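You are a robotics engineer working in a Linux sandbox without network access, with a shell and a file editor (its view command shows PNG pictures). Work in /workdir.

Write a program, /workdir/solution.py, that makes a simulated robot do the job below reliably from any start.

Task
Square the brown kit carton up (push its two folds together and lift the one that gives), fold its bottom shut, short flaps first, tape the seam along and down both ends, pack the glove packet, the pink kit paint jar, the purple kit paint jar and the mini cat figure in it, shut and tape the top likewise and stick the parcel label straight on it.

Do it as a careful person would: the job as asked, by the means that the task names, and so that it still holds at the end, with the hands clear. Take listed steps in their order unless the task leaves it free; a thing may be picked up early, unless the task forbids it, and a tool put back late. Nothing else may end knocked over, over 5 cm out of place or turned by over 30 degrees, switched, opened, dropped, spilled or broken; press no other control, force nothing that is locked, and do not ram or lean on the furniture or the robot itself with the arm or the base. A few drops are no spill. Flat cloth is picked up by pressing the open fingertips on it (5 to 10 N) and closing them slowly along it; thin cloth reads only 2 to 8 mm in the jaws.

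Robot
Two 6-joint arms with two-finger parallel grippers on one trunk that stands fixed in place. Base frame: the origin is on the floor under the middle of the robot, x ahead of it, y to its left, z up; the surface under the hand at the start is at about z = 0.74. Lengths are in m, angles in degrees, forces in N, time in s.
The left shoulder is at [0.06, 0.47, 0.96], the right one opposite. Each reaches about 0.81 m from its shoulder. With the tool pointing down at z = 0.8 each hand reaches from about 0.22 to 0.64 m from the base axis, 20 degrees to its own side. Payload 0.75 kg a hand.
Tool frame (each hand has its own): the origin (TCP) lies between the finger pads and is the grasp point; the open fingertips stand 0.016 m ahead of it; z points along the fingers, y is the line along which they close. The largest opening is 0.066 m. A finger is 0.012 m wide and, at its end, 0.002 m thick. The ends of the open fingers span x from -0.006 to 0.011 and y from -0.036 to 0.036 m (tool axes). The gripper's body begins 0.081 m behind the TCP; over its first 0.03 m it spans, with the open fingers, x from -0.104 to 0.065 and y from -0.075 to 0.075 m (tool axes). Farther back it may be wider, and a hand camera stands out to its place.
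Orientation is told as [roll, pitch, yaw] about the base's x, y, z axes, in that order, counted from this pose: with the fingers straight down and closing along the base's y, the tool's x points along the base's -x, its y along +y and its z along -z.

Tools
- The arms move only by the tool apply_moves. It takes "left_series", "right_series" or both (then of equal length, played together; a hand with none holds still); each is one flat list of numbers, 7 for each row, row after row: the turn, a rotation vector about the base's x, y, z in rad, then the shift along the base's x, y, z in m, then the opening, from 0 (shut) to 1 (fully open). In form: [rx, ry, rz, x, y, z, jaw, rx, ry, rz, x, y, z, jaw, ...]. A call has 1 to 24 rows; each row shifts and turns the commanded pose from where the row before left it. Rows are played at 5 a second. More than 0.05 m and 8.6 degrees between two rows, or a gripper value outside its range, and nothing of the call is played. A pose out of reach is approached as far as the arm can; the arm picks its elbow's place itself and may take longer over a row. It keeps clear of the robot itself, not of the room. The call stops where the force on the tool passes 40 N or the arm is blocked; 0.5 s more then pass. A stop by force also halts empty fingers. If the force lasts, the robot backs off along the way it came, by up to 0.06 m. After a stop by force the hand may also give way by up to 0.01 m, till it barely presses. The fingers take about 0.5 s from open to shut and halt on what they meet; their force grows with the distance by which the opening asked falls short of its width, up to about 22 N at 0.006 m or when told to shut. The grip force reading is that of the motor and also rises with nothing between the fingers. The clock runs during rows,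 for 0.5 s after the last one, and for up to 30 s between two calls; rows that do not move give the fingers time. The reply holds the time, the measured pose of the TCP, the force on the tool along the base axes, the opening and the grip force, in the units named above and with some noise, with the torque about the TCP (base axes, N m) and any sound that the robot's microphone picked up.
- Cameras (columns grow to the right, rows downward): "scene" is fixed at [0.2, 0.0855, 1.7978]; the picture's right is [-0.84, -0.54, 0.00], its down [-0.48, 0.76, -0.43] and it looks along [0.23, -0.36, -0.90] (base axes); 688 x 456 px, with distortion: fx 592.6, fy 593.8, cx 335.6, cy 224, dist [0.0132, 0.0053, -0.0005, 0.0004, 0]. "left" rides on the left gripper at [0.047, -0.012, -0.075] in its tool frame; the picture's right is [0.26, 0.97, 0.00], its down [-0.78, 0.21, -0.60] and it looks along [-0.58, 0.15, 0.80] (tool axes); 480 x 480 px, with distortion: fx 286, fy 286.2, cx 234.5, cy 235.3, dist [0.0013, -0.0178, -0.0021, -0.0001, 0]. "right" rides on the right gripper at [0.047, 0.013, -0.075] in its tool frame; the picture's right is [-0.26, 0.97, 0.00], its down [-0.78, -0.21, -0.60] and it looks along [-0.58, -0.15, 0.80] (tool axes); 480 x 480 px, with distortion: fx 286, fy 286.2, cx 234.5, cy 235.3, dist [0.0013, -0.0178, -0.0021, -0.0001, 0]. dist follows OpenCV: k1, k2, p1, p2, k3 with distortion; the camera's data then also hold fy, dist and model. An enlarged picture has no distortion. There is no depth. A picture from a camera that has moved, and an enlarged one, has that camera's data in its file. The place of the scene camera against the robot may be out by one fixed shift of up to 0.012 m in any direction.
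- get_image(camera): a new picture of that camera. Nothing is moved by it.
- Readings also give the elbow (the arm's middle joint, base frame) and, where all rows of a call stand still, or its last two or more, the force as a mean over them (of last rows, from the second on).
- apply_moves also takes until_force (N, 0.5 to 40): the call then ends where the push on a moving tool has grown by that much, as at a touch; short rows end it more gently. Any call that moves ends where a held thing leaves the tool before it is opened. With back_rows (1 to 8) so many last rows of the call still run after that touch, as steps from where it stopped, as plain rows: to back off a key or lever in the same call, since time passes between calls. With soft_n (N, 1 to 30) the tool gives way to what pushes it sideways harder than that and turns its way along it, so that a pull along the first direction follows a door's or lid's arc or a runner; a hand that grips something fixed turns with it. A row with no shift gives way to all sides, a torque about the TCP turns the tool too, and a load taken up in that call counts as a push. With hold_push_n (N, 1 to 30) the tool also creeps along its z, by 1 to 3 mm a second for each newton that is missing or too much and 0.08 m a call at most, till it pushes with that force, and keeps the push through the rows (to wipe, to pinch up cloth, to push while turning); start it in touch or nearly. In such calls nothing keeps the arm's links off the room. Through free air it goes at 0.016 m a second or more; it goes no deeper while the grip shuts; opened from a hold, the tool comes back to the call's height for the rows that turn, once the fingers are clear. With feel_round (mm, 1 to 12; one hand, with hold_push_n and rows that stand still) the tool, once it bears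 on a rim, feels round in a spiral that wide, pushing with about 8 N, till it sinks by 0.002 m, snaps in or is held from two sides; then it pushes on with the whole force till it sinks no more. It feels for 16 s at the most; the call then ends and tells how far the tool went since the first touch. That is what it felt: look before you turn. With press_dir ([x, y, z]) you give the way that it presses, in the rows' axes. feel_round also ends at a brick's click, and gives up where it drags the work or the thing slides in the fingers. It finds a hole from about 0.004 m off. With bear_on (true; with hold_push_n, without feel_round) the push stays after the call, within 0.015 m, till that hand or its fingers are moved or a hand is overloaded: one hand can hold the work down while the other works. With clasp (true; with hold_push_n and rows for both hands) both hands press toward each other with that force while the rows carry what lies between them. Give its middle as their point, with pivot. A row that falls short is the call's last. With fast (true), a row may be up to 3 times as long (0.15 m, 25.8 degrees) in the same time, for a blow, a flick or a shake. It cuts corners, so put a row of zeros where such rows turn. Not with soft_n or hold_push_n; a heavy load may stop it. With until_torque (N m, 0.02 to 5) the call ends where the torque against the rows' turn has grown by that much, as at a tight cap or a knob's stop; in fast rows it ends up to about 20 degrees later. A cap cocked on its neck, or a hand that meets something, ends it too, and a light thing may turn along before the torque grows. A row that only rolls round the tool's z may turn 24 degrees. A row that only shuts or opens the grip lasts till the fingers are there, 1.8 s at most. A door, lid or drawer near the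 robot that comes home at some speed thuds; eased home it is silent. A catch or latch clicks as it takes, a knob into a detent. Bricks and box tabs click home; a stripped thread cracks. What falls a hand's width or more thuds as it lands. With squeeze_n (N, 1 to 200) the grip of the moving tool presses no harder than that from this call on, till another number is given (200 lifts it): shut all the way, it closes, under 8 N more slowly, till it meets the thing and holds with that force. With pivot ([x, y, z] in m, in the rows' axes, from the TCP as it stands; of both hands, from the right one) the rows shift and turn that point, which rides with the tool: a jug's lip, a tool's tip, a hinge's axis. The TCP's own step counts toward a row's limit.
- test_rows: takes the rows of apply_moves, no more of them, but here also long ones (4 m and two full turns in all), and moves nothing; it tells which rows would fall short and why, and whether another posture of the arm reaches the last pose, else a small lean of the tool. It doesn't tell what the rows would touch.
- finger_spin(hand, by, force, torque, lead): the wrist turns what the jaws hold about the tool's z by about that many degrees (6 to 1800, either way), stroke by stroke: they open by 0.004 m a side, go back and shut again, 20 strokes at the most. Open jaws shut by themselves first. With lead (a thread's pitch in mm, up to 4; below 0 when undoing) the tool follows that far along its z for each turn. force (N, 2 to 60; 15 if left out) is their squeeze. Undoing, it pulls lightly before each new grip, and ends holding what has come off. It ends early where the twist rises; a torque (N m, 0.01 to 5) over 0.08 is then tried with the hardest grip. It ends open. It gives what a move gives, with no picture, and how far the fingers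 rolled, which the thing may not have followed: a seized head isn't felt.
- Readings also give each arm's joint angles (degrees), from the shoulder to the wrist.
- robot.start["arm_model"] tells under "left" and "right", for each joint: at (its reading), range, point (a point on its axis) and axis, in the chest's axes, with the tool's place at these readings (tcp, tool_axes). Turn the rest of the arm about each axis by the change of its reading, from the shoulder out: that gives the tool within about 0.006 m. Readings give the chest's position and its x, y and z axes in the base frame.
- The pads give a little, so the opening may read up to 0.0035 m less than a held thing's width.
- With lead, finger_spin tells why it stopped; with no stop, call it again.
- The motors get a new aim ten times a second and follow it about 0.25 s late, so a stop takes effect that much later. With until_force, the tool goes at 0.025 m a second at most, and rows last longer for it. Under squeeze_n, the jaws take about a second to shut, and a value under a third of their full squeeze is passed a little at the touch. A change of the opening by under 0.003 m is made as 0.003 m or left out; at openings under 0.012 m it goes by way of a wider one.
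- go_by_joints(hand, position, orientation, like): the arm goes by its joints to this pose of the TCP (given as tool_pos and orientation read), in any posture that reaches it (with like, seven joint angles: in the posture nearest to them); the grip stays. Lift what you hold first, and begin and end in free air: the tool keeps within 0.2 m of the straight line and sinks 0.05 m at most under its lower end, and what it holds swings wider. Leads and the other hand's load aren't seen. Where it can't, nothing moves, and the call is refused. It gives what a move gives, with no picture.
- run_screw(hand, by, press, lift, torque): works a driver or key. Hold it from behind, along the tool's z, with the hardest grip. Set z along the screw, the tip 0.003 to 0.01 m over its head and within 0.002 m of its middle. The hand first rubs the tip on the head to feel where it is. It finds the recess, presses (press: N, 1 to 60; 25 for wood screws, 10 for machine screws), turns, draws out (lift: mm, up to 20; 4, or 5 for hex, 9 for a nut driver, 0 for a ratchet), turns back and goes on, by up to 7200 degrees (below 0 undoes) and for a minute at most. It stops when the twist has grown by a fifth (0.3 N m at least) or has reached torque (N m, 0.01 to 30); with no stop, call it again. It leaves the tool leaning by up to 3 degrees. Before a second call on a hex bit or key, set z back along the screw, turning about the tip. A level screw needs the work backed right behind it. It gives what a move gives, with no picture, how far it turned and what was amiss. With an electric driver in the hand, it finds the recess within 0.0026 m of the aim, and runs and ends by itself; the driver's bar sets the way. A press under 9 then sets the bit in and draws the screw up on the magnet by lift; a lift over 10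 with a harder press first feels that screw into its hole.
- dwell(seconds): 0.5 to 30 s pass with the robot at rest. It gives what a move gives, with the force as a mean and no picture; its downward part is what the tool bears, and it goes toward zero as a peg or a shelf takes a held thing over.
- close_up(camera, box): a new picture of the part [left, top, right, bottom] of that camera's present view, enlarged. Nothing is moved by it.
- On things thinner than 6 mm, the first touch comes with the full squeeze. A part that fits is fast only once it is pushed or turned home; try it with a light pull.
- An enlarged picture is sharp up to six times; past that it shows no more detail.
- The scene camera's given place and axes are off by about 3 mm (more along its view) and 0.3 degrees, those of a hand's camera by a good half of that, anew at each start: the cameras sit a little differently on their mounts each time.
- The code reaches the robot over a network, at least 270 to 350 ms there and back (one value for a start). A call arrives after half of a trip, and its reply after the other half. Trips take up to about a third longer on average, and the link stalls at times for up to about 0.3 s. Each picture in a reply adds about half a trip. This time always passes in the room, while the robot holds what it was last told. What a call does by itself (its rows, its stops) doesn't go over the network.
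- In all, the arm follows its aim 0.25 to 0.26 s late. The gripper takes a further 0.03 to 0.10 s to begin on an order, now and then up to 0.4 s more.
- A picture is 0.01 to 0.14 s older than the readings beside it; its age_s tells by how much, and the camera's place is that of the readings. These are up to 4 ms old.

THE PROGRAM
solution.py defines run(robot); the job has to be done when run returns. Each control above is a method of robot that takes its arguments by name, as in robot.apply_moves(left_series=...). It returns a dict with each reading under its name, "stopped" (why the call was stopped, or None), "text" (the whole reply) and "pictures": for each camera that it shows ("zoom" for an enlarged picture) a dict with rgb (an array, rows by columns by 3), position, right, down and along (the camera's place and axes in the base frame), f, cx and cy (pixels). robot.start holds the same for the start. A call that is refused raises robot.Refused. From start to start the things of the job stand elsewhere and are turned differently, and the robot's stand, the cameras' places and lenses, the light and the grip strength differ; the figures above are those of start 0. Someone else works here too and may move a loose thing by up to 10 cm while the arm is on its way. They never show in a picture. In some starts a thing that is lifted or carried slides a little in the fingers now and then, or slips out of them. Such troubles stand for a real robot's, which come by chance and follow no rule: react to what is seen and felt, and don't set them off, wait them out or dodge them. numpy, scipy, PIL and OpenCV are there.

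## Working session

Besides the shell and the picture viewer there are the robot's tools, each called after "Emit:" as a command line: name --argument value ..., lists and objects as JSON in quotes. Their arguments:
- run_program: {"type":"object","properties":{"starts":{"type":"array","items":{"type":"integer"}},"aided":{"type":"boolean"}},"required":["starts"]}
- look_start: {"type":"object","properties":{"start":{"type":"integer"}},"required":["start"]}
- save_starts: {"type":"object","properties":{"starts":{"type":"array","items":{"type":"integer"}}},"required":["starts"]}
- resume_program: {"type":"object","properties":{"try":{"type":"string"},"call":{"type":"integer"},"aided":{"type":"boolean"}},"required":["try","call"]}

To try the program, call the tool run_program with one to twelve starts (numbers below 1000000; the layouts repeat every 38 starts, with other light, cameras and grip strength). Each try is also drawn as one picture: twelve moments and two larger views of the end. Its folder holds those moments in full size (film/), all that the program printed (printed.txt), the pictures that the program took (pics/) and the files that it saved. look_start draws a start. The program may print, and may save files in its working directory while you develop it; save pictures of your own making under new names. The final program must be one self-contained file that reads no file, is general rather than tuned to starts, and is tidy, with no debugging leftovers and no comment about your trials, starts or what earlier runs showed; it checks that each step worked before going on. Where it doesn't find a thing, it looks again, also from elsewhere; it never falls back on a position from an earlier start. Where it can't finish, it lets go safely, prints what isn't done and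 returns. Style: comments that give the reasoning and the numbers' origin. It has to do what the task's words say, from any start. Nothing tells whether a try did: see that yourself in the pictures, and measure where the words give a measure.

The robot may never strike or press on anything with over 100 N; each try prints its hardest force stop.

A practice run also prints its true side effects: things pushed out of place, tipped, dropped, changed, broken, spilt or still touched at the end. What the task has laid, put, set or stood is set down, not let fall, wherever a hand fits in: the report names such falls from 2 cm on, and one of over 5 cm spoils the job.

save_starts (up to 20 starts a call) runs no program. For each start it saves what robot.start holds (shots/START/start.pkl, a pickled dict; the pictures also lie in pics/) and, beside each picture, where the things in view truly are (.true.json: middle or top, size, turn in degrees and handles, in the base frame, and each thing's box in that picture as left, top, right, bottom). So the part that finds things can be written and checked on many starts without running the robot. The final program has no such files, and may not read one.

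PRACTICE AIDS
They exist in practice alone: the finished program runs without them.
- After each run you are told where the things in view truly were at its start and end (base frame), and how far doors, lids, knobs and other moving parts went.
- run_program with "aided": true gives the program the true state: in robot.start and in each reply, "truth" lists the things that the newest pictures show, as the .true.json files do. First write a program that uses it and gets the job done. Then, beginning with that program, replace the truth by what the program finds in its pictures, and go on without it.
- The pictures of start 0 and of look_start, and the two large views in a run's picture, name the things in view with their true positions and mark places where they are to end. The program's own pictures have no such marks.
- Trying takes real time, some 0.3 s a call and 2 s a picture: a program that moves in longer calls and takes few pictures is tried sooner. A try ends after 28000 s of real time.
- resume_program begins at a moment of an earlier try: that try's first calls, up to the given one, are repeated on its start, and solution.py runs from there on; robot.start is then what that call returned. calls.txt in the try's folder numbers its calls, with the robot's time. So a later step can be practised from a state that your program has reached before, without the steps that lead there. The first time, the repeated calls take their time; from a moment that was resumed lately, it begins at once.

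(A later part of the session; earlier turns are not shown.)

View /workdir/v/ends.png

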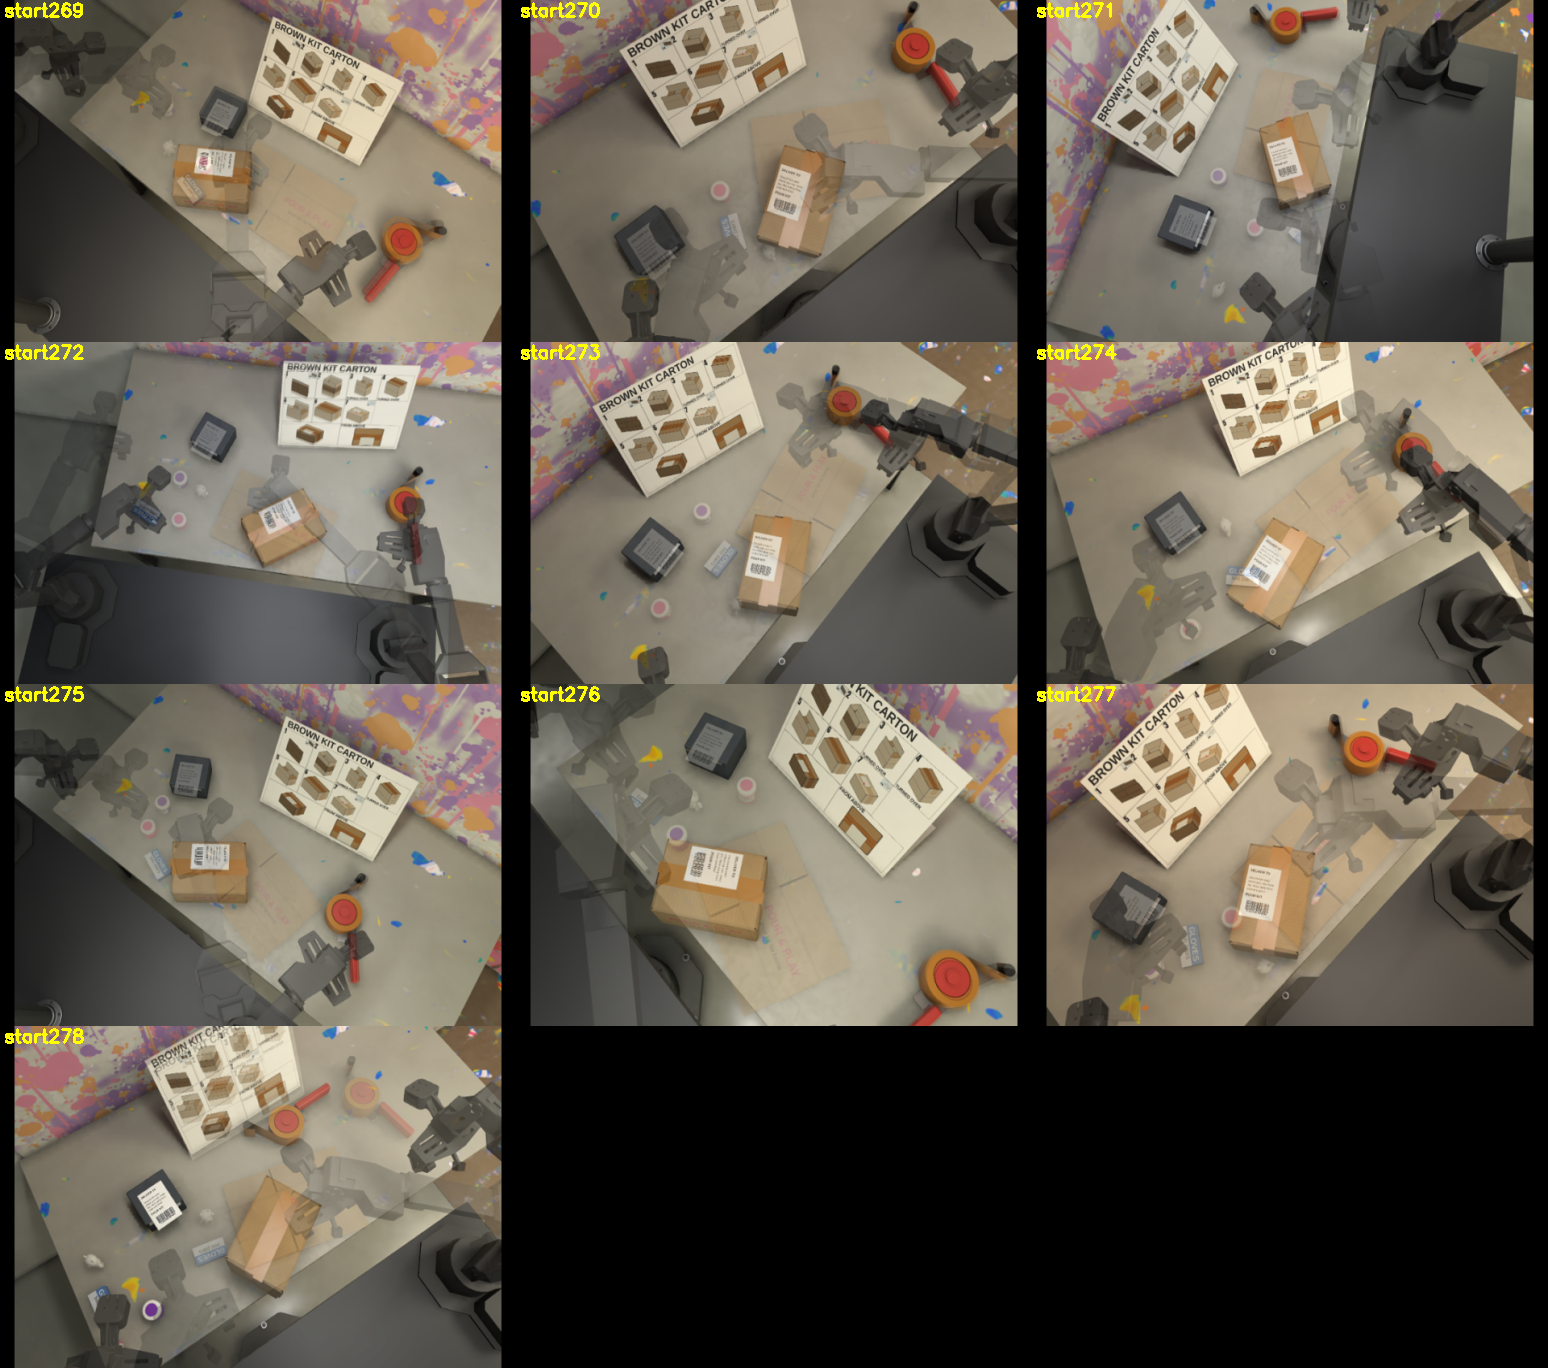

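View /workdir/v/zooms.png

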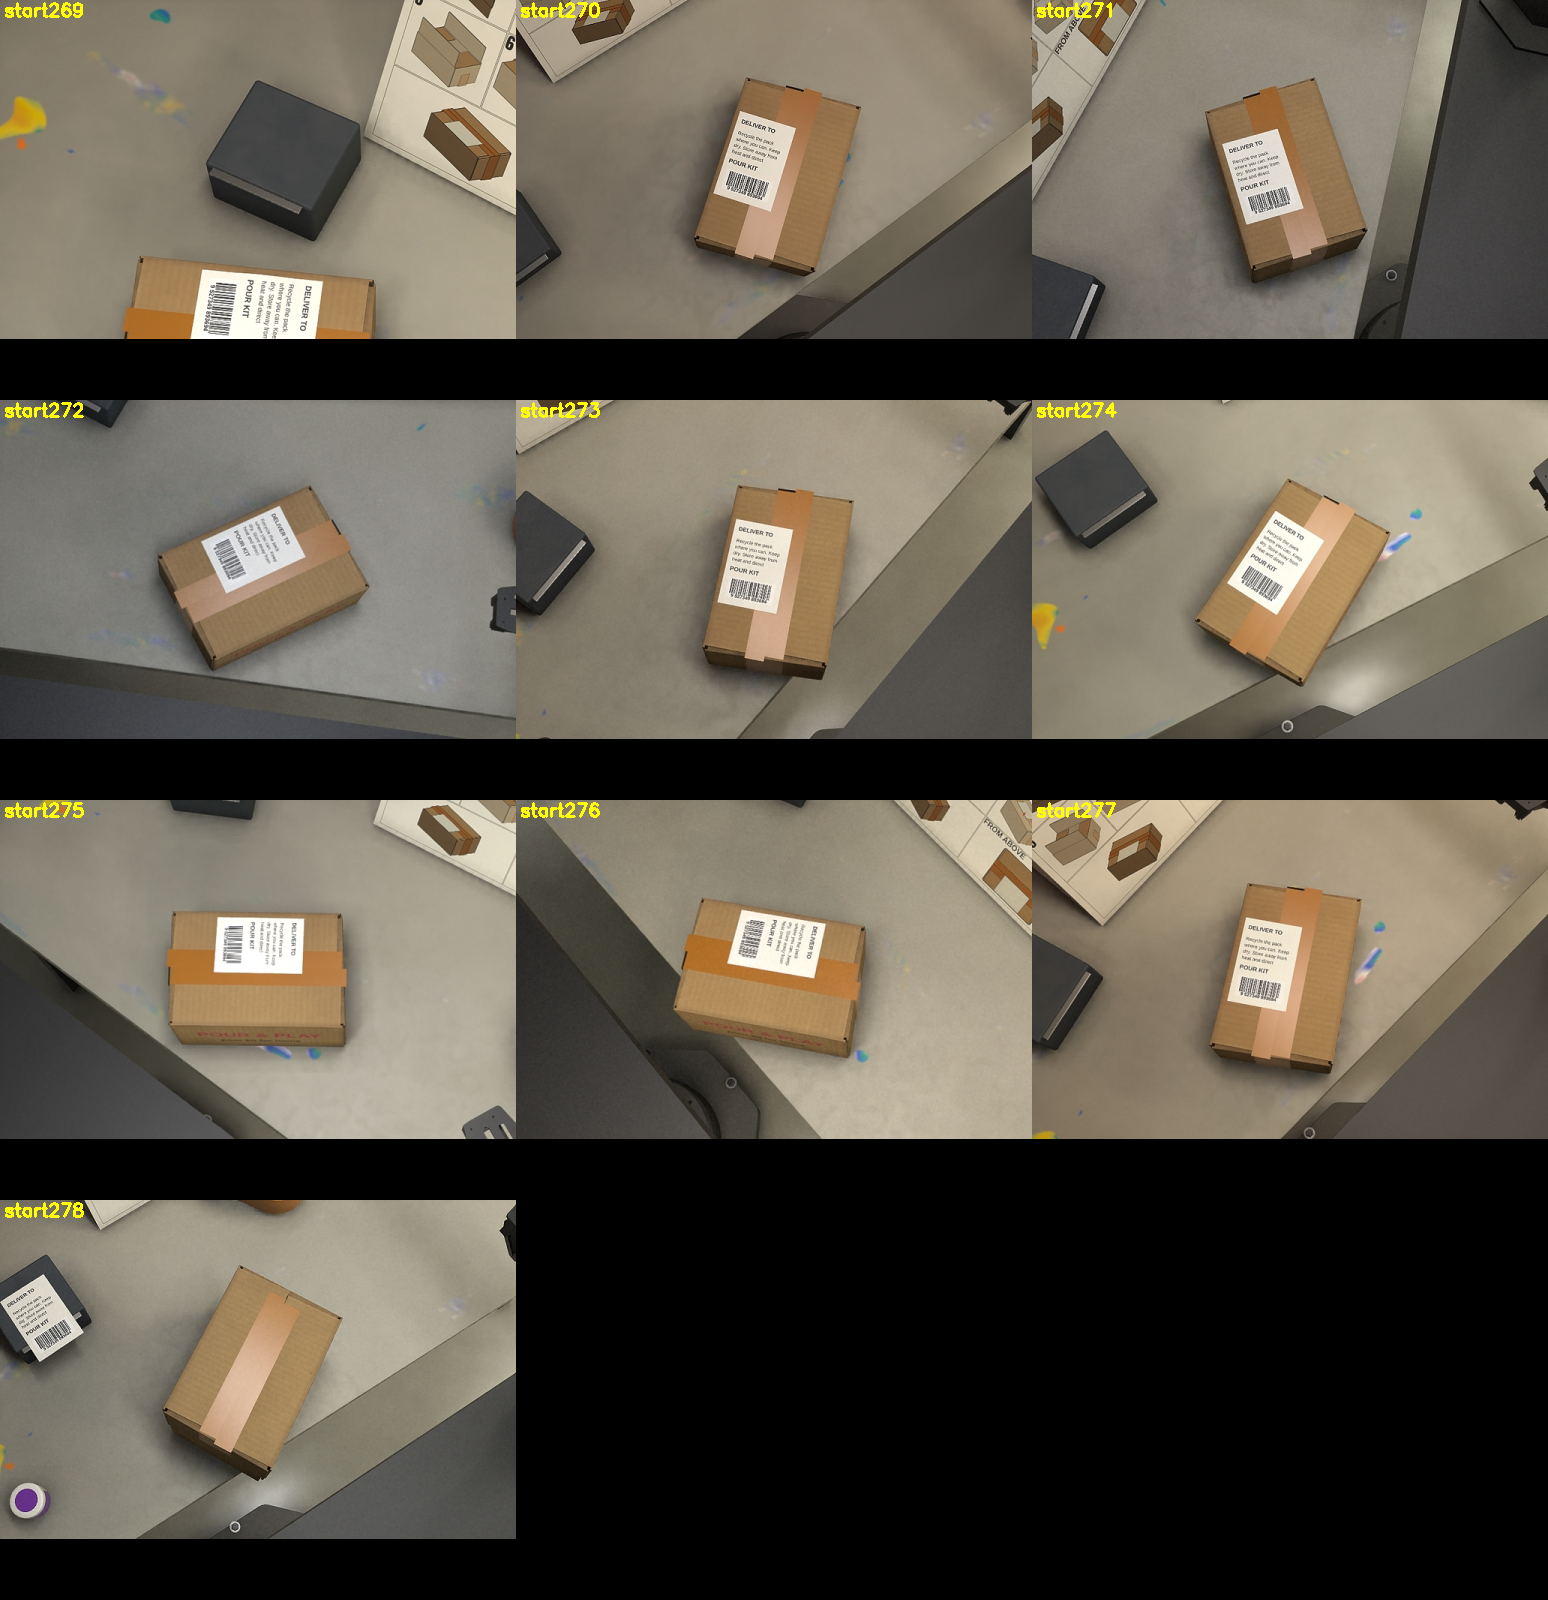

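```bash
cd /workdir && cat runs/133_start269/printed.txt | head -40; echo; cat runs/133_start278/printed.txt | head -40; echo; ls runs/133_start269/pics | grep png | tr '\n' ' '; echo; wc -l src/*.py; cat src/k_job.py
```

```text
The carton is packed, taped and labelled.

Trying again, as the tape gun has slipped out of the fingers.
Trying again, as the tape gun cannot be picked up.
Trying again, as the tape gun cannot be picked up.
Trying again, as the tape gun cannot be picked up.
Trying again, as the tape gun cannot be picked up.
Trying again, as the tape gun cannot be picked up.
Trying again, as the tape gun cannot be picked up.
Trying again, as the right hand cannot reach [ 0.67 -0.42  0.83].
Trying again, as the right hand cannot reach [ 0.67 -0.42  0.83].
Trying again, as the right hand cannot reach [ 0.67 -0.42  0.83].
Trying again, as the right hand cannot reach [ 0.67 -0.42  0.83].
Stopped: the tape does not hold. Not done: taping the bottom, packing the four things, shutting and taping the top, sticking the label on straight, putting back what was moved aside.

000_left.png 000_right.png 000_scene.png 003_scene.png 004_zoom.png 005_zoom.png 007_left.png 010_left.png 012_left.png 015_left.png 017_left.png 020_left.png 022_left.png 026_left.png 029_left.png 032_right.png 035_right.png 038_right.png 042_right.png 046_right.png 049_right.png 056_left.png 078_left.png 100_left.png 1018_zoom.png 1036_zoom.png 1050_zoom.png 1065_zoom.png 1068_right.png 1080_zoom.png 1146_zoom.png 1150_zoom.png 1160_zoom.png 1164_zoom.png 1168_zoom.png 1183_zoom.png 1185_zoom.png 1202_zoom.png 122_left.png 144_zoom.png 164_zoom.png 180_zoom.png 198_zoom.png 211_zoom.png 267_zoom.png 318_zoom.png 349_zoom.png 360_zoom.png 404_zoom.png 409_right.png 421_right.png 424_right.png 435_zoom.png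 504_zoom.png 521_zoom.png 535_zoom.png 540_right.png 553_zoom.png 621_zoom.png 637_zoom.png 651_zoom.png 669_zoom.png 689_zoom.png 707_zoom.png 710_left.png 732_left.png 754_left.png 780_left.png 812_zoom.png 864_zoom.png 921_zoom.png 925_right.png 935_zoom.png 
   279 src/a_geom.py
   298 src/b_motion.py
   287 src/c_vision.py
    88 src/d_carton.py
   323 src/e_eyes.py
   151 src/f_sight.py
   239 src/g_fold.py
   186 src/h_pack.py
   301 src/i_tape.py
   251 src/j_open.py
   290 src/k_job.py
   187 src/x_dev.py
  2880 total
# ---------------------------------------------------------------- the job
# The gun reaches both ends and the seam only with the carton near one place and heading. It is
# turned over where both hands meet its long walls head on, and packed where the left hand
# comes down into it upright.

TAPING = (0.36, -0.115, 125)
CLASP = 0.078  # how far below the shut bottom the hands hold the carton: level with its weight
LABEL_LENGTH, LABEL_SPOT = 0.114, vec(0, -0.032, BOARD)  # beside the seam, as the leaflet shows

# The label as it is held over its spot: it hangs by 35 degrees, but for the third that follows the fingers.
LABEL = LOOKS[FEEDER][2][:2]
HANGING = pose(LABEL_SPOT + vec(-0.0125, 0, 0.074), rot(Y, -35) @ rot(Z, 90))
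BENT_LABEL = [(colour, weight, points + np.outer(0.21 * np.minimum(points[:, 1] + 0.019, 0), Z)) for colour, weight, points in LABEL]


class Job(Opener):
    label_hold, label_fix = None, np.eye(4)

    def short_shut(self, *names, spare=0):
        """The long flaps jam on short ones that rest at 86 degrees or less."""
        return min(self.box.flaps[name] for name in names) > 88 + spare

    def begin_bottom(self):
        place = self.work_place(UPSIDE_DOWN)[1]
        if isinstance(self.box, Tube):
            self.stand_up(place)
        else:
            self.pinch('right', 'left', [place])
            self.drag(['right'], [place])
        if self.box.flaps['near'] < 30:
            # Pushed next to the wall that is held, the first flap squares the carton instead of shearing it.
            self.box.frame = self.box.frame @ pose(-X * sin(self.box.skew) * WIDTH / 2)
            self.box.skew = 0
            # The held flap is bent outward, or the short one would jam on it as the carton gives.
            self.move({'right': self.box.hinge('left', -8) @ inv(self.box.hinge('left', self.box.flaps['left'])) @ self.right.goal})
            self.box.flaps['left'] = -8
            self.fold('left', 'near', [0, 15, 30, 45, 60, 75, 90, 100], 0.063, (15, 5), -0.061 * Y)
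        self.fold_short('left', 'near', 162, -0.03 * Y)
        self.let_go('right')
        self.box.flaps['left'] = 0

    def shut_bottom(self):
        def far():
            self.pinch('left', 'right', leans=(-24, -12, -34))
            self.fold_short('right', 'far', 157)
            self.let_go('left')

        # The first flap comes back up by 10 degrees when the second one is pressed in.
        self.insist(self.begin_bottom, lambda: isinstance(self.box, Box) and self.short_shut('near', spare=8), 'a short bottom flap does not stay shut')
        self.insist(far, lambda: self.short_shut('far'), 'a short bottom flap does not stay shut')

    def station(self, z):
        """The place for taping, as near the middle as the things on the table let the carton turn."""
        x, ring = max(TAPING[0], self.front + 0.09), 0.142 * RING
        places = [standing(x - nearer, TAPING[1] - aside, z, TAPING[2]) for aside in (0, 0.015, 0.03, 0.05) for nearer in (0, 0.015)]
        return max(places, key=lambda K: min(gap(ring + (*K[:2, 3], TABLE + 0.03), self.things()), 0.01))

    def tape_end(self, station, within):
        def step():
            self.place_box(station, within=within)
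            self.take_gun()
            self.tape()
            laid.append(True)
            self.return_gun()

        laid = []
        self.insist(step, lambda: laid and self.seam_taped(), 'the tape does not hold', 4)
        if self.gun_home is not None:  # it has slipped on its way back, and may not be needed again
            with suppress(Trouble):
                self.move_gun(self.gun_home)

    def seal(self):
        """The gun only works up the end that is far from the left arm. So the carton is turned
        round after one strip, and a second one laps over the first."""
        station = self.station(self.box.frame[2, 3])
        self.insist(lambda: (self.place_box(station), self.fold_long()), lambda: min(self.box.flaps[name] for name in LONG) > 37,
                    'the long flaps do not fold', **dict.fromkeys(LONG, range(-62, 80, 4)))
        self.tape_end(station, 0.04)  # it is hard to slide exactly while its flaps stand ajar
        self.box.frame = self.box.frame @ pose(R=rot(Z, 180))
        self.tape_end(station, 0.02)

    def clasp(self, side, frame, pitch, off):
        """The open tool with its fingertips on a long wall; frame lies between the two hands."""
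        out = SIDES[side][0]
        return frame @ fingers(out * (WIDTH / 2 + BOARD + off), -out * cos(pitch) - Z * sin(pitch), X if side == 'left' else -X)

    def flip_stations(self, frame):
        """The frames between the hands as the carton goes over, each with the fingers' pitch. They
        always point down by 12 degrees at the table, to keep the hands off it, and never by more."""
        start = frame @ pose(-CLASP * Z)
        (x, y), yaw = frame[:2, 3], heading(frame[:3, 0])
        middle = standing(x + 0.02, y, 0.92, yaw)
        end = standing(x + 0.01, y, UPRIGHT - HEIGHT + CLASP + 0.008, yaw) @ pose(R=rot(Y, 180))
        rolls = [(middle @ pose(R=rot(Y, roll)), 12 * cos(roll)) for roll in range(0, 181, 15)]
        return [(start, 12), (shifted(start, 0.02 * Z), 12)] + rolls + [(end, -12)]

    def approach(self, side, frame):
        return [self.clasp(side, frame @ pose((rise - CLASP) * Z), 12, 0.02) for rise in (0.07, 0)]

    def flip_room(self, frame):
        stations = self.flip_stations(frame)
        paths = {side: self.approach(side, frame) + [self.clasp(side, *station, 0) for station in stations[3::3]]
                 + [self.clasp(side, *stations[-1], 0.03)] for side in HANDS}
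        return min(self.rate(side, [path], self.things(), 0.06)[0] for side, path in paths.items())

    def swivel(self):
        def step():
            places = [standing(x, y, UPSIDE_DOWN, yaw) for yaw in (178, 190) for x in (0.38, 0.36, 0.34) for y in (-0.12, -0.14)]
            if max(map(self.flip_room, places)) < 0.008:
                self.park_gun()
            self.slide_box(max(places, key=lambda K: min(self.flip_room(K), 0.015)))

        self.insist(step, lambda: abs(wrap(heading(self.box.frame[:3, 0]) - 184)) < 16 and self.flip_room(self.box.frame) > 0.004,
                    'there is no room to turn the carton over', 5)

    def flip(self):
        stations = self.flip_stations(self.box.frame)
        for side in HANDS:
            self.travel(side, self.approach(side, self.box.frame)[0], self.around(), 0.06)
        self.move({side: self.approach(side, self.box.frame)[1] for side in HANDS})
        self.settle(*HANDS)
        self.move({side: self.clasp(side, *stations[0], -0.009) for side in HANDS}, speed=0.04)
        self.move({side: [self.clasp(side, *station, -0.009) for station in stations[1:]] for side in HANDS}, speed=0.08, turn=25)
        self.lower(HANDS, 2.5, 0.02)
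        self.move({side: self.clasp(side, shifted(stations[-1][0], -0.006 * Z), -12, 0.03) for side in HANDS}, speed=0.04)
        self.box = Box(standing(*stations[-1][0][:2, 3], UPRIGHT, heading(self.box.frame[:3, 0])))
        self.find_box()

    def fill(self):
        self.insist(self.splay, lambda: max(self.box.flaps[name] for name in LONG) < -35, 'the long flaps do not hang outward',
                    **dict.fromkeys(LONG, range(-60, 5, 4)))
        taping = self.station(UPRIGHT)
        self.place_box(taping, self.work_place(UPRIGHT)[1])
        self.pack()
        self.place_box(taping)

    def shut_top(self):
        def step():
            self.pinch('left', 'left')
            for name in ('far', 'near'):
                if not self.short_shut(name):
                    self.fold_short('right', name, 152)
            self.let_go('left')

        self.insist(step, lambda: self.short_shut('far', 'near'), 'a short top flap does not stay shut')

    def on_label(self, frame, tilt, sign, aside, hanging):
        """The left tool on the free end of a label that runs along the frame's y. A hanging label
        follows the pads, so the fingers are then turned aside within their plane."""
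        T = frame @ fingers(0 * X, Y * cos(tilt) - Z * sin(tilt), sign * Z)
        return turned(T, sign * T[:3, 1] if hanging else Z, aside, frame[:3, 3])

    def take_label(self):
        """Peels the label off by the end that juts out, and holds it over the carton."""
        def path(*way):
            T = self.on_label(self.places[FEEDER] @ pose((0, 0.016 - LABEL_LENGTH / 2, 0)), *way, False)
            peeled = shifted(T, 0.06 * (Z - self.places[FEEDER][:3, 1]))
            return [shifted(peeled, 0.08 * Z), peeled, shifted(T, -0.045 * T[:3, 2]), T]

        def can_lay(way):  # also if the label should turn in the fingers
            self.label_hold = way[1:]
            return all(self.can_lay(pose(R=rot(Z, turn))) for turn in (-5, 5, 0))

        for attempt in range(5):
            groups = [list(filter(can_lay, product((20, 30), (1, -1), [aside]))) for aside in (0, -20, 20, -40, 40, -60)]
            if not attempt and max(self.rate('left', [path(*way) for way in group], self.around([FEEDER]), 0.025)[0] for group in groups) < 0.004:
                self.place_box(self.station(UPRIGHT), within=0.012)
                continue
            way = self.prefer('left', path, groups, self.around([FEEDER]), 0.025)
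            self.travel('left', path(*way)[2], self.around(), 0.025)
            if self.check_place(None, FEEDER) is None:
                continue
            lifted, peeled, before, grip = path(*way)
            self.move({'left': before})
            self.settle('left')
            self.descend('left', grip, 0.04)
            self.grip('left', 0, rest=3, squeeze_n=200)
            self.move({'left': peeled}, speed=0.04)
            self.move({'left': lifted})
            self.label_hold = way[1:]
            self.left.load = at(inv(self.laying(32, 20, up=0.04)) @ self.box.frame @ HANGING, rectangle(-0.04, 0.04, -0.06, 0.06, 0, 0.012))
            self.travel('left', self.laying(32, 20, up=0.04), self.around())
            # Seen from low down, the label in the hand may cover the feeder and pass for one that is still there.
            feeder = self.places[FEEDER][:3, 3]
            if (self.match(FEEDER, [self.look_down(feeder, 0.13)], feeder, 0.02)[0] < SURE[FEEDER]
                    or self.find_label(self.look_down(self.box.frame[:3, 3], 0.22), BENT_LABEL, self.box.frame @ HANGING)[0] > 0.45):
                self.places[EMPTY] = self.places.pop(FEEDER)
                return
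            self.left.load = np.zeros((0, 3))
        raise Trouble('the label does not come off its feeder')

    def laying(self, angle, tilt, radius=0.096, up=0.0, back=0.0):
        """The left tool with the label rising at that angle from where its far end belongs."""
        tip = LABEL_SPOT + vec(radius * cos(angle) + back - LABEL_LENGTH / 2, 0, radius * sin(angle) + 0.003 + up)
        return self.on_label(self.box.frame @ self.label_fix @ standing(*tip, 90), tilt, *self.label_hold, True)

    def can_lay(self, fix):
        """Adopts this correction of the hand's poses over the carton, and tells whether they are reached."""
        self.label_fix = fix
        poses = [self.laying(32, 20, up=0.04), self.laying(1, 26), self.laying(1, 26, up=0.03, back=0.09)]
        return self.rate('left', [poses], self.things())[0] > 0.002

    def find_label(self, view, pattern, near):
        score = lambda T: likeness([view], pattern, T)[0]
        offsets = product(*[np.arange(-0.018, 0.019, 0.006)] * 2, range(-20, 21, 4))
        guesses = sorted((slid(near, p) for p in offsets), key=score)[-3:]
        label = max((refine(score, guess, 3) for guess in guesses), key=score)
        return score(label), label

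    def aim_label(self):
        """The label may have turned in the fingers, and the carton may have been moved."""
        for _ in range(3):
            self.settle('left')
            view, frame, fix = self.look_down(self.box.frame[:3, 3], 0.22), self.box.frame, self.label_fix
            score, label = self.find_label(view, BENT_LABEL, frame @ HANGING)
            sight = self.sight(view)
            box = sight.fit([self.box], {})
            if sight.believes(box) and sight.score(box) > sight.score(self.box) + 0.3:
                self.box = box
            if score > 0.35:  # its place along the carton hardly matters, and depends on how it hangs
                miss = inv(HANGING) @ inv(frame) @ label
                label = frame @ HANGING @ pose(miss[:3, 3] * X, miss[:3, :3])
                wanted = HANGING @ inv(label) @ frame @ fix
                any(self.can_lay(between(fix, wanted, share)) for share in (1, 0.6, 0.3, 0))
            T = self.laying(32, 20, up=0.04)
            if norm((T - self.left.goal)[:3, 3]) < 0.003 and norm(turn_between(T, self.left.goal)) < 0.025:
                return
            self.travel('left', T, self.around())

    def stick_label(self):
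        """The label hangs by 35 degrees, so its far end touches first and it is laid down about that.
        The right hand holds it while the left one draws its finger from the glue, and presses it on."""
        def dab(lean, aside, turn, x, rise):
            return self.box.frame @ fingers(LABEL_SPOT + vec(x, 0, rise), -(Z + Y * tan(lean) - X * tan(aside)), rot(Z, turn) @ X)

        self.aim_label()
        self.settle('left')
        self.left.load = np.zeros((0, 3))
        self.move({'left': [self.laying(*step) for step in ((32, 20, 0.094), (20, 22, 0.095), (10, 24), (1, 26))]}, speed=0.035)
        way = self.best('right', lambda *way: [dab(*way, -0.02, 0.04), dab(*way, -0.02, 0.015)],
                        product((10, 25, 35), (0, 15, 30), range(0, 360, 45)), self.around(LONG))
        self.travel('right', dab(*way, -0.02, 0.03), self.around(), 0)
        self.settle('right')
        self.move({'right': dab(*way, -0.02, -0.008)}, speed=0.04)
        self.grip('left', 0.012, rest=2)
        self.move({'left': [self.laying(1, 26, up=0.007, back=back) for back in (0.012, 0.03)]}, speed=0.02)
        self.move({'left': self.laying(1, 26, up=0.03, back=0.09)})
        presses = [(x, rise) for x in (0.015, 0.045, -0.045) for rise in (0.015, -0.008, 0.015)]
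        self.move({'right': [dab(*way, *spot) for spot in [(-0.02, 0.015)] + presses + [(-0.045, 0.05)]]}, speed=0.04)
        self.find_box()
        self.check_label()

    def check_label(self):
        spot = self.box.frame @ standing(*LABEL_SPOT, 90)
        score, label = self.find_label(self.overview, LABEL, spot)
        if score < 0.25 or abs(wrap(heading(label[:3, 0]) - heading(spot[:3, 0]))) > 6:
            raise Trouble('the label is not seen to lie straight on the carton')

    def give_up(self):
        """Sets down what the hands hold and takes them out of the way, as far as that can be done."""
        def set_down():
            for side, arm in self.arms.items():
                if len(arm.load) and (side == 'left' or self.gun_home is None):
                    self.lower([side], 2, 0.25)
                    self.release(side, OPENING)

        for step in (set_down, self.withdraw, self.put_back, lambda: self.go_home(*HANDS)):
            with suppress(Exception):
                step()


def run(robot):
    job = Job(robot)
    stages = [('finding the things', [job.survey]),
              ('squaring the carton up', [job.make_room, job.square_up]),
              ('folding its bottom shut', [job.shut_bottom]),
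              ('taping the bottom', [job.seal]),
              ('packing the four things', [job.swivel, job.flip, job.fill]),
              ('shutting and taping the top', [job.shut_top, job.seal]),
              ('sticking the label on straight', [job.take_label, job.stick_label]),
              ('putting back what was moved aside', [job.put_back])]
    for done, (_, steps) in enumerate(stages):
        try:
            for step in steps:
                step()
        except Exception as trouble:  # whatever the cause, the hands have to let go
            job.give_up()
            print(f"Stopped: {trouble}. Not done: {', '.join(name for name, _ in stages[done:])}.")
            return
    print('The carton is packed, taped and labelled.')
```

```bash
cd /workdir && cat src/i_tape.py
```

```text
# ---------------------------------------------------------------- taping
# The gun's frame lies in the middle of its roll: x points to its head, and z is up as it lies
# on the table. Its measures are from close-ups. The fingers lean by 45 degrees, so that a
# longer part of their pads bears on the handle and the gun doesn't droop. The hand's camera is
# toward the roll: that way the wrist can turn the gun from one end of the carton to the other.

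ROLLER, ROLLER_RADIUS, HANDLE = vec(0.105, -0.06, 0), 0.012, 0.022
GUN_HOLD = tool((-0.083, -0.0245, -0.01), X - Z, -Y)
GUN_HOLDS = [GUN_HOLD] + [turned(GUN_HOLD, Y, steeper) for steeper in (25, 45, 60)]
GUN_POINTS = np.vstack([ring + z * Z for z in (-0.029, 0, 0.029) for ring in (0.054 * RING, ROLLER + 0.012 * RING[::3])]
                       + [np.linspace((-0.06, y, z), (-0.187, y, z), 10) for y in (-0.035, -0.012) for z in (-0.015, 0.015)]
                       + [np.linspace((0.04, -0.01, z), (0.094, -0.033, z), 5) for z in (-0.029, 0.029)])
# The faces that the tape runs over: where the roller's axle is at the end's upper edge or the
# seam's middle, the way along the face, and its outward normal.
END = -(LENGTH / 2 + BOARD + ROLLER_RADIUS) * X, Z, -X
SEAM = (BOARD + ROLLER_RADIUS) * Z, X, Z
# The loose tape between the roll and the roller, 48 mm wide, and the table on either side of it.
LOOSE_TAPE = [('orange', weight, np.vstack([np.linspace((0.07, -0.003, z), (0.11, -0.048, z), 15) for z in np.r_[zs, -zs]]))
              for weight, zs in ((1, np.arange(0.001, 0.024, 0.002)), (-1, np.arange(0.025, 0.04, 0.002)))]
# How far the hand is held off its aim against an end, at about 0.5 N to the millimetre, and how far
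# aside it aims. The tape needs 3 N and takes within 14 mm of the middle, so further tries lie to either side.
END_TRIES = (0.01, -0.002), (0.012, -0.011), (0.012, 0.007), (0.014, -0.006)
UPRIGHT_GUN = 80  # at this slope the fingers are right over the roller
GUN_END, GUN_LENGTH = vec(-0.163, -0.0235, 0), 0.28  # a spot near the handle's end, and how far the head is from there


class Taper(Packer):
    gun_home = None  # where the gun has to go back to, while it is away from there
    end_tries = 0  # how often the tape has failed to take on this end

    def gun_grip(self, place, holds=GUN_HOLDS):
        """The gun's pose once it is gripped there, and the first of these holds that is reached.
        The wrist has its stop where the gun points straight away from the shoulder. Such a gun is
        gripped a few degrees askew, and the jaws turn it."""
        def reached(grip):
            track = [self.right.joints_for(shifted(grip[0] @ grip[1], rise * Z), 0.005) for rise in (0.08, -0.005)]
            return all(q is not None and abs(q[3]) < 172 for q in track) and abs(track[0][3] - track[1][3]) < 90

        places = [turned(place, Z, turn, at(place, GUN_HOLD[:3, 3])) for turn in sorted(range(-12, 13), key=abs)]
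        return next(filter(reached, ((place, hold) for hold in holds for place in places)), (place, holds[0]))

    def tip_gun(self):
        """A gun that stands on edge is pushed at the top of its roll, till it tips onto its plate."""
        place = self.places[GUN]
        top, out = place[:3, 3] + 0.034 * Z, place[:3, 2]
        outward = unit((top - SHOULDER['right']) * vec(1, 1, 0))

        def path(lean, turn):
            return [fingers(top + off * out + rise * Z, outward * sin(lean) - Z * cos(lean), rot(Z, turn) @ out)
                    for off, rise in ((0.055, 0.08), (0.055, 0), (-0.035, 0), (-0.035, 0.06))]

        above, *push = path(*self.best('right', path, product((0, 15, 30), (0, 180, 90, 270)), self.around([GUN])))
        self.travel('right', above, self.around(), 0)
        self.settle('right')
        self.move({'right': push}, speed=0.05)
        self.places[GUN] = standing(*(top - 0.08 * out)[:2], TABLE + LOOKS[GUN][0], heading(place[:3, 0]))
        self.find_again(GUN)

    def turn_gun_over(self, goal):
        """A gun that lies upside down is lifted by the end of its handle, in a light grip that lets it
        swing down. It is then laid down on its other face, in an arc about its head."""
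        def on_end(frame, lean, ahead=0.0, rise=0.0):
            return tool(at(frame, GUN_END + ahead * X) + rise * Z, frame[:3, 0] * sin(lean) - Z * cos(lean), frame[:3, 1])

        def lifting(lean, turn):
            place = turned(self.places[GUN], Z, turn, at(self.places[GUN], GUN_END))
            return [on_end(place, lean, rise=rise) for rise in (GUN_LENGTH + 0.03, 0.07, 0)]

        top, above, grip = lifting(*self.best('right', lifting, product((0, 15, -15, 30, -30), (0, 10, -10)), self.around([GUN]), 0.05))
        self.travel('right', above, self.around(), 0.05)
        self.settle('right')
        if self.descend('right', grip):
            self.grip('right', 0, rest=3, squeeze_n=12)
        if abs(self.right.width - HANDLE) < 0.004 and self.move({'right': top}, speed=0.08) and self.right.width > 0.015:
            del self.places[GUN]
            self.right.load = np.vstack([0.06 * RING[::3] + depth * Z for depth in (0.12, 0.2, GUN_LENGTH)])
            with suppress(Trouble):
                self.travel('right', on_end(goal, 0, 0.1, GUN_LENGTH + 0.03), self.around())
                arc = [on_end(goal, min(45, 15 + slope), GUN_LENGTH * (1 - cos(slope)), GUN_LENGTH * sin(slope)) for slope in range(90, -1, -10)]
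                self.move({'right': [shifted(arc[0], 0.03 * Z)] + arc}, speed=0.06, turn=20)
            self.right.load, self.places[GUN] = np.zeros((0, 3)), goal
        self.grip('right', 0.05, rest=2)
        self.back_off('right', by=0.07)
        self.find_again(GUN)

    def lift_gun(self):
        """Tries to take the gun where it is seen to lie. Gives its pose and the hold if that worked."""
        self.travel('right', shifted(np.matmul(*self.gun_grip(self.places[GUN])), 0.07 * Z), self.around([GUN]), 0.05)
        self.settle('right')
        if self.check_place('right', GUN) is None:
            return None
        place, hold = self.gun_grip(self.places[GUN])
        T = place @ hold
        q = self.right.joints_for(T, 0.005)
        if q is None or abs(q[3] - self.right.aim[3]) > 90:  # the wrist has to go round the other way
            return None
        self.move({'right': shifted(T, 0.05 * Z)})
        self.settle('right')
        if self.descend('right', T):
            self.grip('right', 0.028, rest=1)
            self.grip('right', 0, rest=3, squeeze_n=200)
            if self.shift('right', 0.08 * Z) and abs(self.right.width - HANDLE) < 0.004:
                del self.places[GUN]
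                self.hold, self.right.load = turned(hold, Y, -3), at(inv(hold), GUN_POINTS)
                return place, hold
            if self.right.width > 0.015:
                self.move({'right': T}, speed=0.05)
        self.grip('right', 0.05, rest=2)
        self.move({'right': shifted(T, 0.08 * Z)})
        return None

    def take_gun(self):
        """A gun that has come to lie with its handle far out is only reached with steeper fingers.
        It is then put back in its place first, and taken from there."""
        home = self.places[GUN] if self.gun_home is None else self.gun_home
        if GUN not in self.places:  # it has slipped out of the fingers
            self.places[GUN] = self.gun_lost
            self.find_again(GUN)
        for _ in range(8):
            if self.places[GUN][2, 2] < -0.5:
                self.turn_gun_over(standing(0.47, -0.56, home[2, 3], -5))  # within easy reach, beside its place
            elif toppled(self.places[GUN]):
                self.tip_gun()
            place, hold = not toppled(self.places[GUN]) and self.lift_gun() or (None, None)
            if hold is GUN_HOLD:
                if self.gun_home is None:  # the small errors of putting it down must not add up
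                    self.gun_home = self.gun_grip(home, [hold])[0] if norm((place - home)[:2, 3]) < 0.03 else place
                return
            if hold is not None:
                self.gun_home = self.gun_grip(home, [hold])[0]
                self.return_gun()
        raise Trouble('the tape gun cannot be picked up')

    def sight_gun(self):
        """The gun droops in the jaws by 1 to 6 degrees as it is lifted, and each degree takes its
        roller 3 mm aside. Held at the far end, it mostly shows that to the scene camera."""
        view = self.look_down(at(self.right.tcp @ inv(self.hold), ROLLER), 0.12)
        for T, size in self.box.parts():  # the strip on the carton would pass for the gun's
            view.hide(at(T, CORNERS * size), 2)
        holds = [turned(GUN_HOLD, Y, droop) for droop in np.arange(-20, 10, 0.25)]
        scores, shares = np.transpose([likeness([view], LOOSE_TAPE, self.right.tcp @ inv(hold)) for hold in holds])
        if scores.max() > 0.5 and shares[scores.argmax()] > 0.4:
            self.hold = holds[scores.argmax()]
            self.right.load = at(inv(self.hold), GUN_POINTS)

    def check_gun(self):
        if self.right.width < 0.015:
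            self.right.load = np.zeros((0, 3))
            place = self.right.tcp @ inv(self.hold)
            self.gun_lost = standing(*place[:2, 3], self.gun_home[2, 3], heading(place[:3, 0]))
            raise Trouble('the tape gun has slipped out of the fingers')

    def return_gun(self):
        T = self.gun_home @ self.hold
        self.travel('right', shifted(T, 0.07 * Z), self.around())
        self.check_gun()
        self.settle('right')
        self.move({'right': shifted(T, 0.012 * Z)}, speed=0.05)
        self.lower(['right'], 3, 0.012)
        self.grip('right', 0.05, rest=2)
        self.right.load = np.zeros((0, 3))
        self.places[GUN], self.gun_home = self.gun_home, None
        self.shift('right', 0.07 * Z)

    def move_gun(self, place):
        self.gun_home = self.gun_grip(place, [GUN_HOLD])[0]
        self.insist(lambda: (self.take_gun(), self.return_gun()), lambda: self.gun_home is None, 'the tape gun cannot be moved')

    def withdraw(self):
        if len(self.right.load) and self.gun_home is not None:
            self.move({'right': shifted(self.right.tcp, 0.06 * Z)}, speed=0.06)
            self.let_go('left')
            self.go_home('left')
            self.return_gun()
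        super().withdraw()

    def hold_seam(self):
        """Presses both long flaps shut near their near end, with one finger on each."""
        box, axes = self.box, self.box.frame[:3, :3]

        def tips(angle):
            return box.on_flap('left', angle, 0.058, -0.06), box.on_flap('right', angle, 0.058, 0.06)

        def place(lean, sign, angle, rise=0.0):
            return fingers(np.mean(tips(angle), 0) + rise * Z, -axes @ (Z + X * tan(lean)), sign * axes @ Y)

        way = self.best('left', lambda *way: [place(*way, 50, 0.03), place(*way, 90)],
                        product((30, 40, 46), (1, -1)), self.around(SIDES), 0.05)
        self.travel('left', place(*way, 50, 0.03), self.around(), 0.064)
        self.settle('left')
        for angle, rise in ((53, 0), (65, 0), (78, 0), (90, 0), (90, -0.015)):
            self.move({'left': place(*way, angle, rise)}, speed=0.05, jaws={'left': norm(np.subtract(*tips(angle))) - 0.002})
        box.flaps.update(left=90, right=90)

    def gun_on(self, face, along, slope, off=0.0):
        """The tool's pose with the roller that far along a face and off it; slope is the angle by
        which the handle rises from the direction of the near end."""
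        origin, way, out = face
        axle = origin + way * along + out * off
        # Low on a wall the gun has to be steeper: that keeps its roll 1 cm off the table.
        slope = min(slope, 120 + (at(self.box.frame, axle)[2] - TABLE) / 0.0021)
        handle = X * cos(slope) + Z * sin(slope)
        R = np.column_stack([-handle, np.cross(handle, Y), Y])
        return self.box.frame @ pose(axle - R @ ROLLER, R) @ self.hold

    def roll(self, face, along, slope, off):
        """Goes there, makes up for the lag along the face and gives the sounds that were heard."""
        T = self.gun_on(face, along, slope, off)
        # Pressed down, the gun leans aside by a third as much, unseen by the motors.
        T = shifted(T, self.box.frame[:3, 1] * (self.aside + (face is SEAM) * min(off, 0) / 3))
        self.move({'right': shifted(T, self.extra)}, speed=0.06)
        self.check_gun()
        self.short = at(T @ inv(self.hold), ROLLER) - at(self.right.tcp @ inv(self.hold), ROLLER)
        out = self.box.frame[:3, :3] @ face[2]
        self.extra = self.extra + 0.6 * (self.short - out * (out @ self.short) * (off < 0.01))
        self.extra *= min(1, 0.015 / max(norm(self.extra), 1e-9))
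        sounds, self.heard = self.heard, []
        return sounds

    def tape_up(self, slope):
        """Tapes up the end, which takes three rips, and round its edge."""
        width = self.right.width
        for _ in END_TRIES:
            bearing, self.aside = END_TRIES[self.end_tries % len(END_TRIES)]
            press, rips = bearing + 0.002, 0
            self.roll(END, -0.052, slope, 0.015)
            if self.right.width > width + 0.0006:  # the gun has twisted in the jaws, and has to be gripped anew
                break
            for along in np.r_[-0.052, -0.052, np.arange(-0.052, 0.035, 0.007)]:
                for sound in self.roll(END, along, slope, -press):
                    rips = rips + 1 if sound == 'rip' else 0
                if rips >= 3:
                    self.roll(END, along + 0.02, slope, -press)
                    self.roll(END, along + 0.048, min(slope, 140), -0.008)
                    self.end_tries = 0
                    return
                press = np.clip(press + 0.7 * (bearing - self.short @ self.box.frame[:3, 0]), bearing - 0.003, bearing + 0.009)
            self.roll(END, 0.045, slope, 0.02)
            self.end_tries += 1
        raise Trouble('the tape does not stick to the end of the carton')

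    def tape_seam(self, start, end):
        """Rolls along with the hand held 10 mm off its aim, which is 5 to 15 N. Where the tape snaps
        or stays silent, it goes back, aims aside and presses harder; such a patch has a snap of its own."""
        for patch, (bearing, aside) in enumerate(((0.01, 0), (0.012, -0.008), (0.013, 0.014))):
            good, press, self.aside = start, bearing - 0.002, self.aside + aside
            for along in np.r_[start, np.linspace(start, end, int((end - start) / 0.009) + 2)]:
                sounds = self.roll(SEAM, along, UPRIGHT_GUN, -press)
                press = np.clip(press + 0.7 * (bearing + self.short[2]), bearing - 0.005, bearing + 0.006)
                if along > good + 0.04 or 'snap' in sounds and not (patch and along < start + 0.01):
                    break
                good = along if sounds else good
            else:
                return
            start = max(good - 0.035, -0.108)
            self.shift('right', 0.028 * Z)
            self.roll(SEAM, start, UPRIGHT_GUN, 0.012)
        raise Trouble('the tape does not stick to the seam')

    def tape(self):
        """Lays one strip up the far end and along the seam. Its way is checked by ear: it rips once
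        for each 2 cm that stick, and snaps where it starts anew after a gap."""
        def room(slope):
            path = [self.gun_on(END, along, slope) for along in (0.02, -0.03, -0.055)]
            return self.rate('right', [path], self.things(), self.right.width, [self.homes['left']], 0.008)[0]

        # The flatter the gun points at the wall, the less the push turns it in the jaws.
        slope, self.extra = max((155, 149, 142, 135, 128, 121), key=room), np.zeros(3)
        self.travel('right', self.gun_on(END, -0.052, slope, 0.025), self.around())
        self.check_gun()
        self.settle('right')
        self.sight_gun()
        self.hold_seam()
        self.heard = []
        self.tape_up(slope)
        self.roll(SEAM, -0.1, 110, 0.025)
        self.roll(SEAM, -0.099, UPRIGHT_GUN, 0.012)
        self.tape_seam(-0.099, -0.01)
        # The tape and the roller now hold the flaps, and the left hand can give up the seam.
        self.back_off('left', by=0.05)
        self.go_home('left')
        self.tape_seam(-0.01, 0.1)
        self.shift('right', 0.045 * Z)  # the blade cuts the tape as the gun leaves

    def seam_taped(self):
        """A seam that has sprung open fits the picture better with its flaps ajar, by 0.35 or more; a shut
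        one by 0.17 at the most. On the tape the board looks lighter or redder than beside it."""
        def band(*ys):
            points = [[(x, sign * y, BOARD) for x in np.linspace(-0.1, 0.08, 90)] for y in ys for sign in (1, -1)]
            colours, seen = self.overview.look_up(self.overview.colours, at(self.box.frame, np.array(points)))
            return (colours @ (1, 2, 0)).reshape(4, 9, 10).mean((0, 2)), seen.reshape(4, 9, 10).min((0, 2)) > 0.5

        sight, ajar = self.sight(self.overview), copy(self.box)
        ajar.flaps = dict(ajar.flaps, left=53, right=53)
        ajar = sight.fit([ajar], {})
        if sight.score(ajar) > sight.score(self.box) + 0.26:
            self.box = ajar
        (on, seen), (beside, seen_too) = band(0.013, 0.017), band(0.032, 0.036)
        return min(self.box.flaps[name] for name in LONG) > 75 and ((on - beside)[seen & seen_too] < 0.03).sum() <= 1
```

```bash
cd /workdir && head -5 runs/133_start271/calls.txt | cut -c1-250; for s in 269 270 271 272 273 274 275 276 277; do echo $s $(wc -l < runs/133_start$s/calls.txt) $(ls runs/133_start$s/pics | grep -v json | sed 's/.png//' | sort -n | awk -F_ '$1>450' | tr '\n' ' '); done; cat runs/133_start271/pics/$(ls runs/133_start271/pics | grep zoom.json | sort -n | tail -1)
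```

```text
1 1.7 s go_by_joints
2 3.7 s go_by_joints
3 4.0 s get_image
4 4.5 s close_up
5 4.9 s close_up
269 1137 504_zoom 521_zoom 535_zoom 540_right 553_zoom 621_zoom 637_zoom 651_zoom 669_zoom 689_zoom 707_zoom 710_left 732_left 754_left 780_left 812_zoom 864_zoom 921_zoom 925_right 935_zoom 1018_zoom 1036_zoom 1050_zoom 1065_zoom 1068_right 1080_zoom 1146_zoom 1150_zoom 1160_zoom 1164_zoom 1168_zoom 1183_zoom 1185_zoom 1202_zoom
270 1356 469_zoom 484_zoom 500_zoom 501_zoom 517_zoom 521_right 529_zoom 599_zoom 614_zoom 634_zoom 655_zoom 671_zoom 673_left 692_left 713_left 738_left 754_zoom 756_left 759_left 761_left 763_left 769_left 786_zoom 788_left 790_left 792_left 795_left 797_scene 798_zoom 799_zoom 801_left 803_left 805_left 807_left 809_left 811_left 813_left 816_left 818_left 821_right 823_right 825_right 828_right 831_right 834_right 836_zoom 838_left 840_left 842_left 844_left 846_zoom 848_left 850_left 852_left 854_left 856_zoom 858_left 861_left 863_left 865_left 869_left 871_zoom 873_left 875_left 877_left 879_left 881_scene 882_zoom 883_zoom 885_left 887_left 889_left 891_left 893_left 895_left 897_left 900_left 902_left 905_right 907_right 909_right 912_right 915_right 917_right 919_zoom 922_left 924_left 926_left 928_left 930_zoom 932_left 934_left 936_left 938_left 940_zoom 942_left 944_left 946_left 948_left 952_left 967_left 969_zoom 971_left 973_left 975_left 977_left 979_scene 980_zoom 981_zoom 983_left 985_left 987_left 989_left 991_left 993_left 995_left 998_left 1000_left 1003_right 1005_right 1007_right 1010_right 1013_right 1015_right 1017_zoom 1019_left 1021_left 1024_left 1026_left 1028_zoom 1030_left 1032_left 1034_left 1036_left 1038_zoom 1040_left 1042_left 1044_left 1046_left 1050_left 1081_zoom 1132_zoom 1184_zoom 1191_right 1201_zoom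 1268_zoom 1285_zoom 1300_zoom 1315_zoom 1319_right 1329_zoom 1395_zoom 1397_zoom 1408_zoom 1410_zoom 1413_zoom 1426_zoom
271 969 451_zoom 519_zoom 536_zoom 551_zoom 573_zoom 588_zoom 592_left 610_left 627_left 647_left 649_zoom 651_left 653_left 655_left 657_left 661_left 693_zoom 745_zoom 799_zoom 802_right 811_zoom 878_zoom 895_zoom 912_zoom 916_right 928_zoom 1000_zoom 1002_zoom 1013_zoom 1015_zoom 1031_zoom
272 945 481_zoom 497_zoom 514_zoom 536_zoom 553_zoom 556_left 580_left 599_left 623_left 655_zoom 711_zoom 767_zoom 771_right 783_zoom 849_zoom 866_zoom 880_zoom 896_zoom 900_right 910_zoom 978_zoom 980_zoom 989_zoom 993_zoom 1006_zoom
273 1302 467_zoom 518_zoom 551_zoom 563_zoom 607_zoom 612_right 622_zoom 688_zoom 707_zoom 722_zoom 738_zoom 744_right 755_zoom 840_zoom 856_zoom 873_zoom 894_zoom 913_zoom 916_left 937_left 959_left 982_left 1016_zoom 1068_zoom 1119_zoom 1124_right 1137_zoom 1206_zoom 1222_zoom 1237_zoom 1253_zoom 1258_right 1268_zoom 1336_zoom 1338_zoom 1348_zoom 1351_zoom 1354_zoom 1367_zoom
274 1078 455_zoom 524_zoom 540_zoom 554_zoom 557_right 568_zoom 637_zoom 652_zoom 667_zoom 689_zoom 703_zoom 708_left 730_left 748_left 771_left 773_zoom 775_left 777_left 779_left 781_left 785_left 815_zoom 870_zoom 927_zoom 931_right 941_zoom 1007_zoom 1023_zoom 1038_zoom 1041_right 1050_zoom 1116_zoom 1119_zoom 1129_zoom 1131_zoom 1143_zoom
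275 1043 463_zoom 477_zoom 491_zoom 493_right 502_zoom 570_zoom 587_zoom 605_zoom 627_zoom 643_zoom 646_left 665_left 687_left 708_left 710_zoom 712_left 714_left 716_left 718_left 722_left 754_zoom 807_zoom 866_zoom 868_right 879_zoom 946_zoom 963_zoom 979_zoom 995_zoom 998_right 1010_zoom 1076_zoom 1080_zoom 1092_zoom 1094_zoom 1107_zoom
276 1078 498_zoom 515_zoom 529_zoom 543_zoom 546_right 556_zoom 625_zoom 641_zoom 658_zoom 680_zoom 698_zoom 701_left 719_left 740_left 764_left 794_zoom 846_zoom 900_zoom 904_right 920_zoom 986_zoom 1003_zoom 1019_zoom 1035_zoom 1039_right 1048_zoom 1115_zoom 1117_zoom 1126_zoom 1127_zoom 1143_zoom
277 1129 487_zoom 502_zoom 517_zoom 532_zoom 538_right 550_zoom 619_zoom 635_zoom 655_zoom 677_zoom 691_zoom 694_left 711_left 729_left 747_left 763_zoom 765_left 767_left 770_left 772_left 775_left 791_left 793_zoom 795_left 797_left 799_left 801_left 805_left 837_zoom 894_zoom 946_zoom 948_right 958_zoom 1026_zoom 1044_zoom 1057_zoom 1072_zoom 1087_zoom 1089_right 1098_zoom 1161_zoom 1164_zoom 1173_zoom 1174_zoom 1178_zoom 1193_zoom
{"position": [0.3228, 0.1844, 1.7499], "right": [-0.969, -0.2472, 0.0], "down": [-0.2371, 0.9294, -0.2829], "along": [0.0699, -0.2741, -0.9592], "f": 980.9, "cx": 305.5, "cy": 259.4, "age_s": 0.034}
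```

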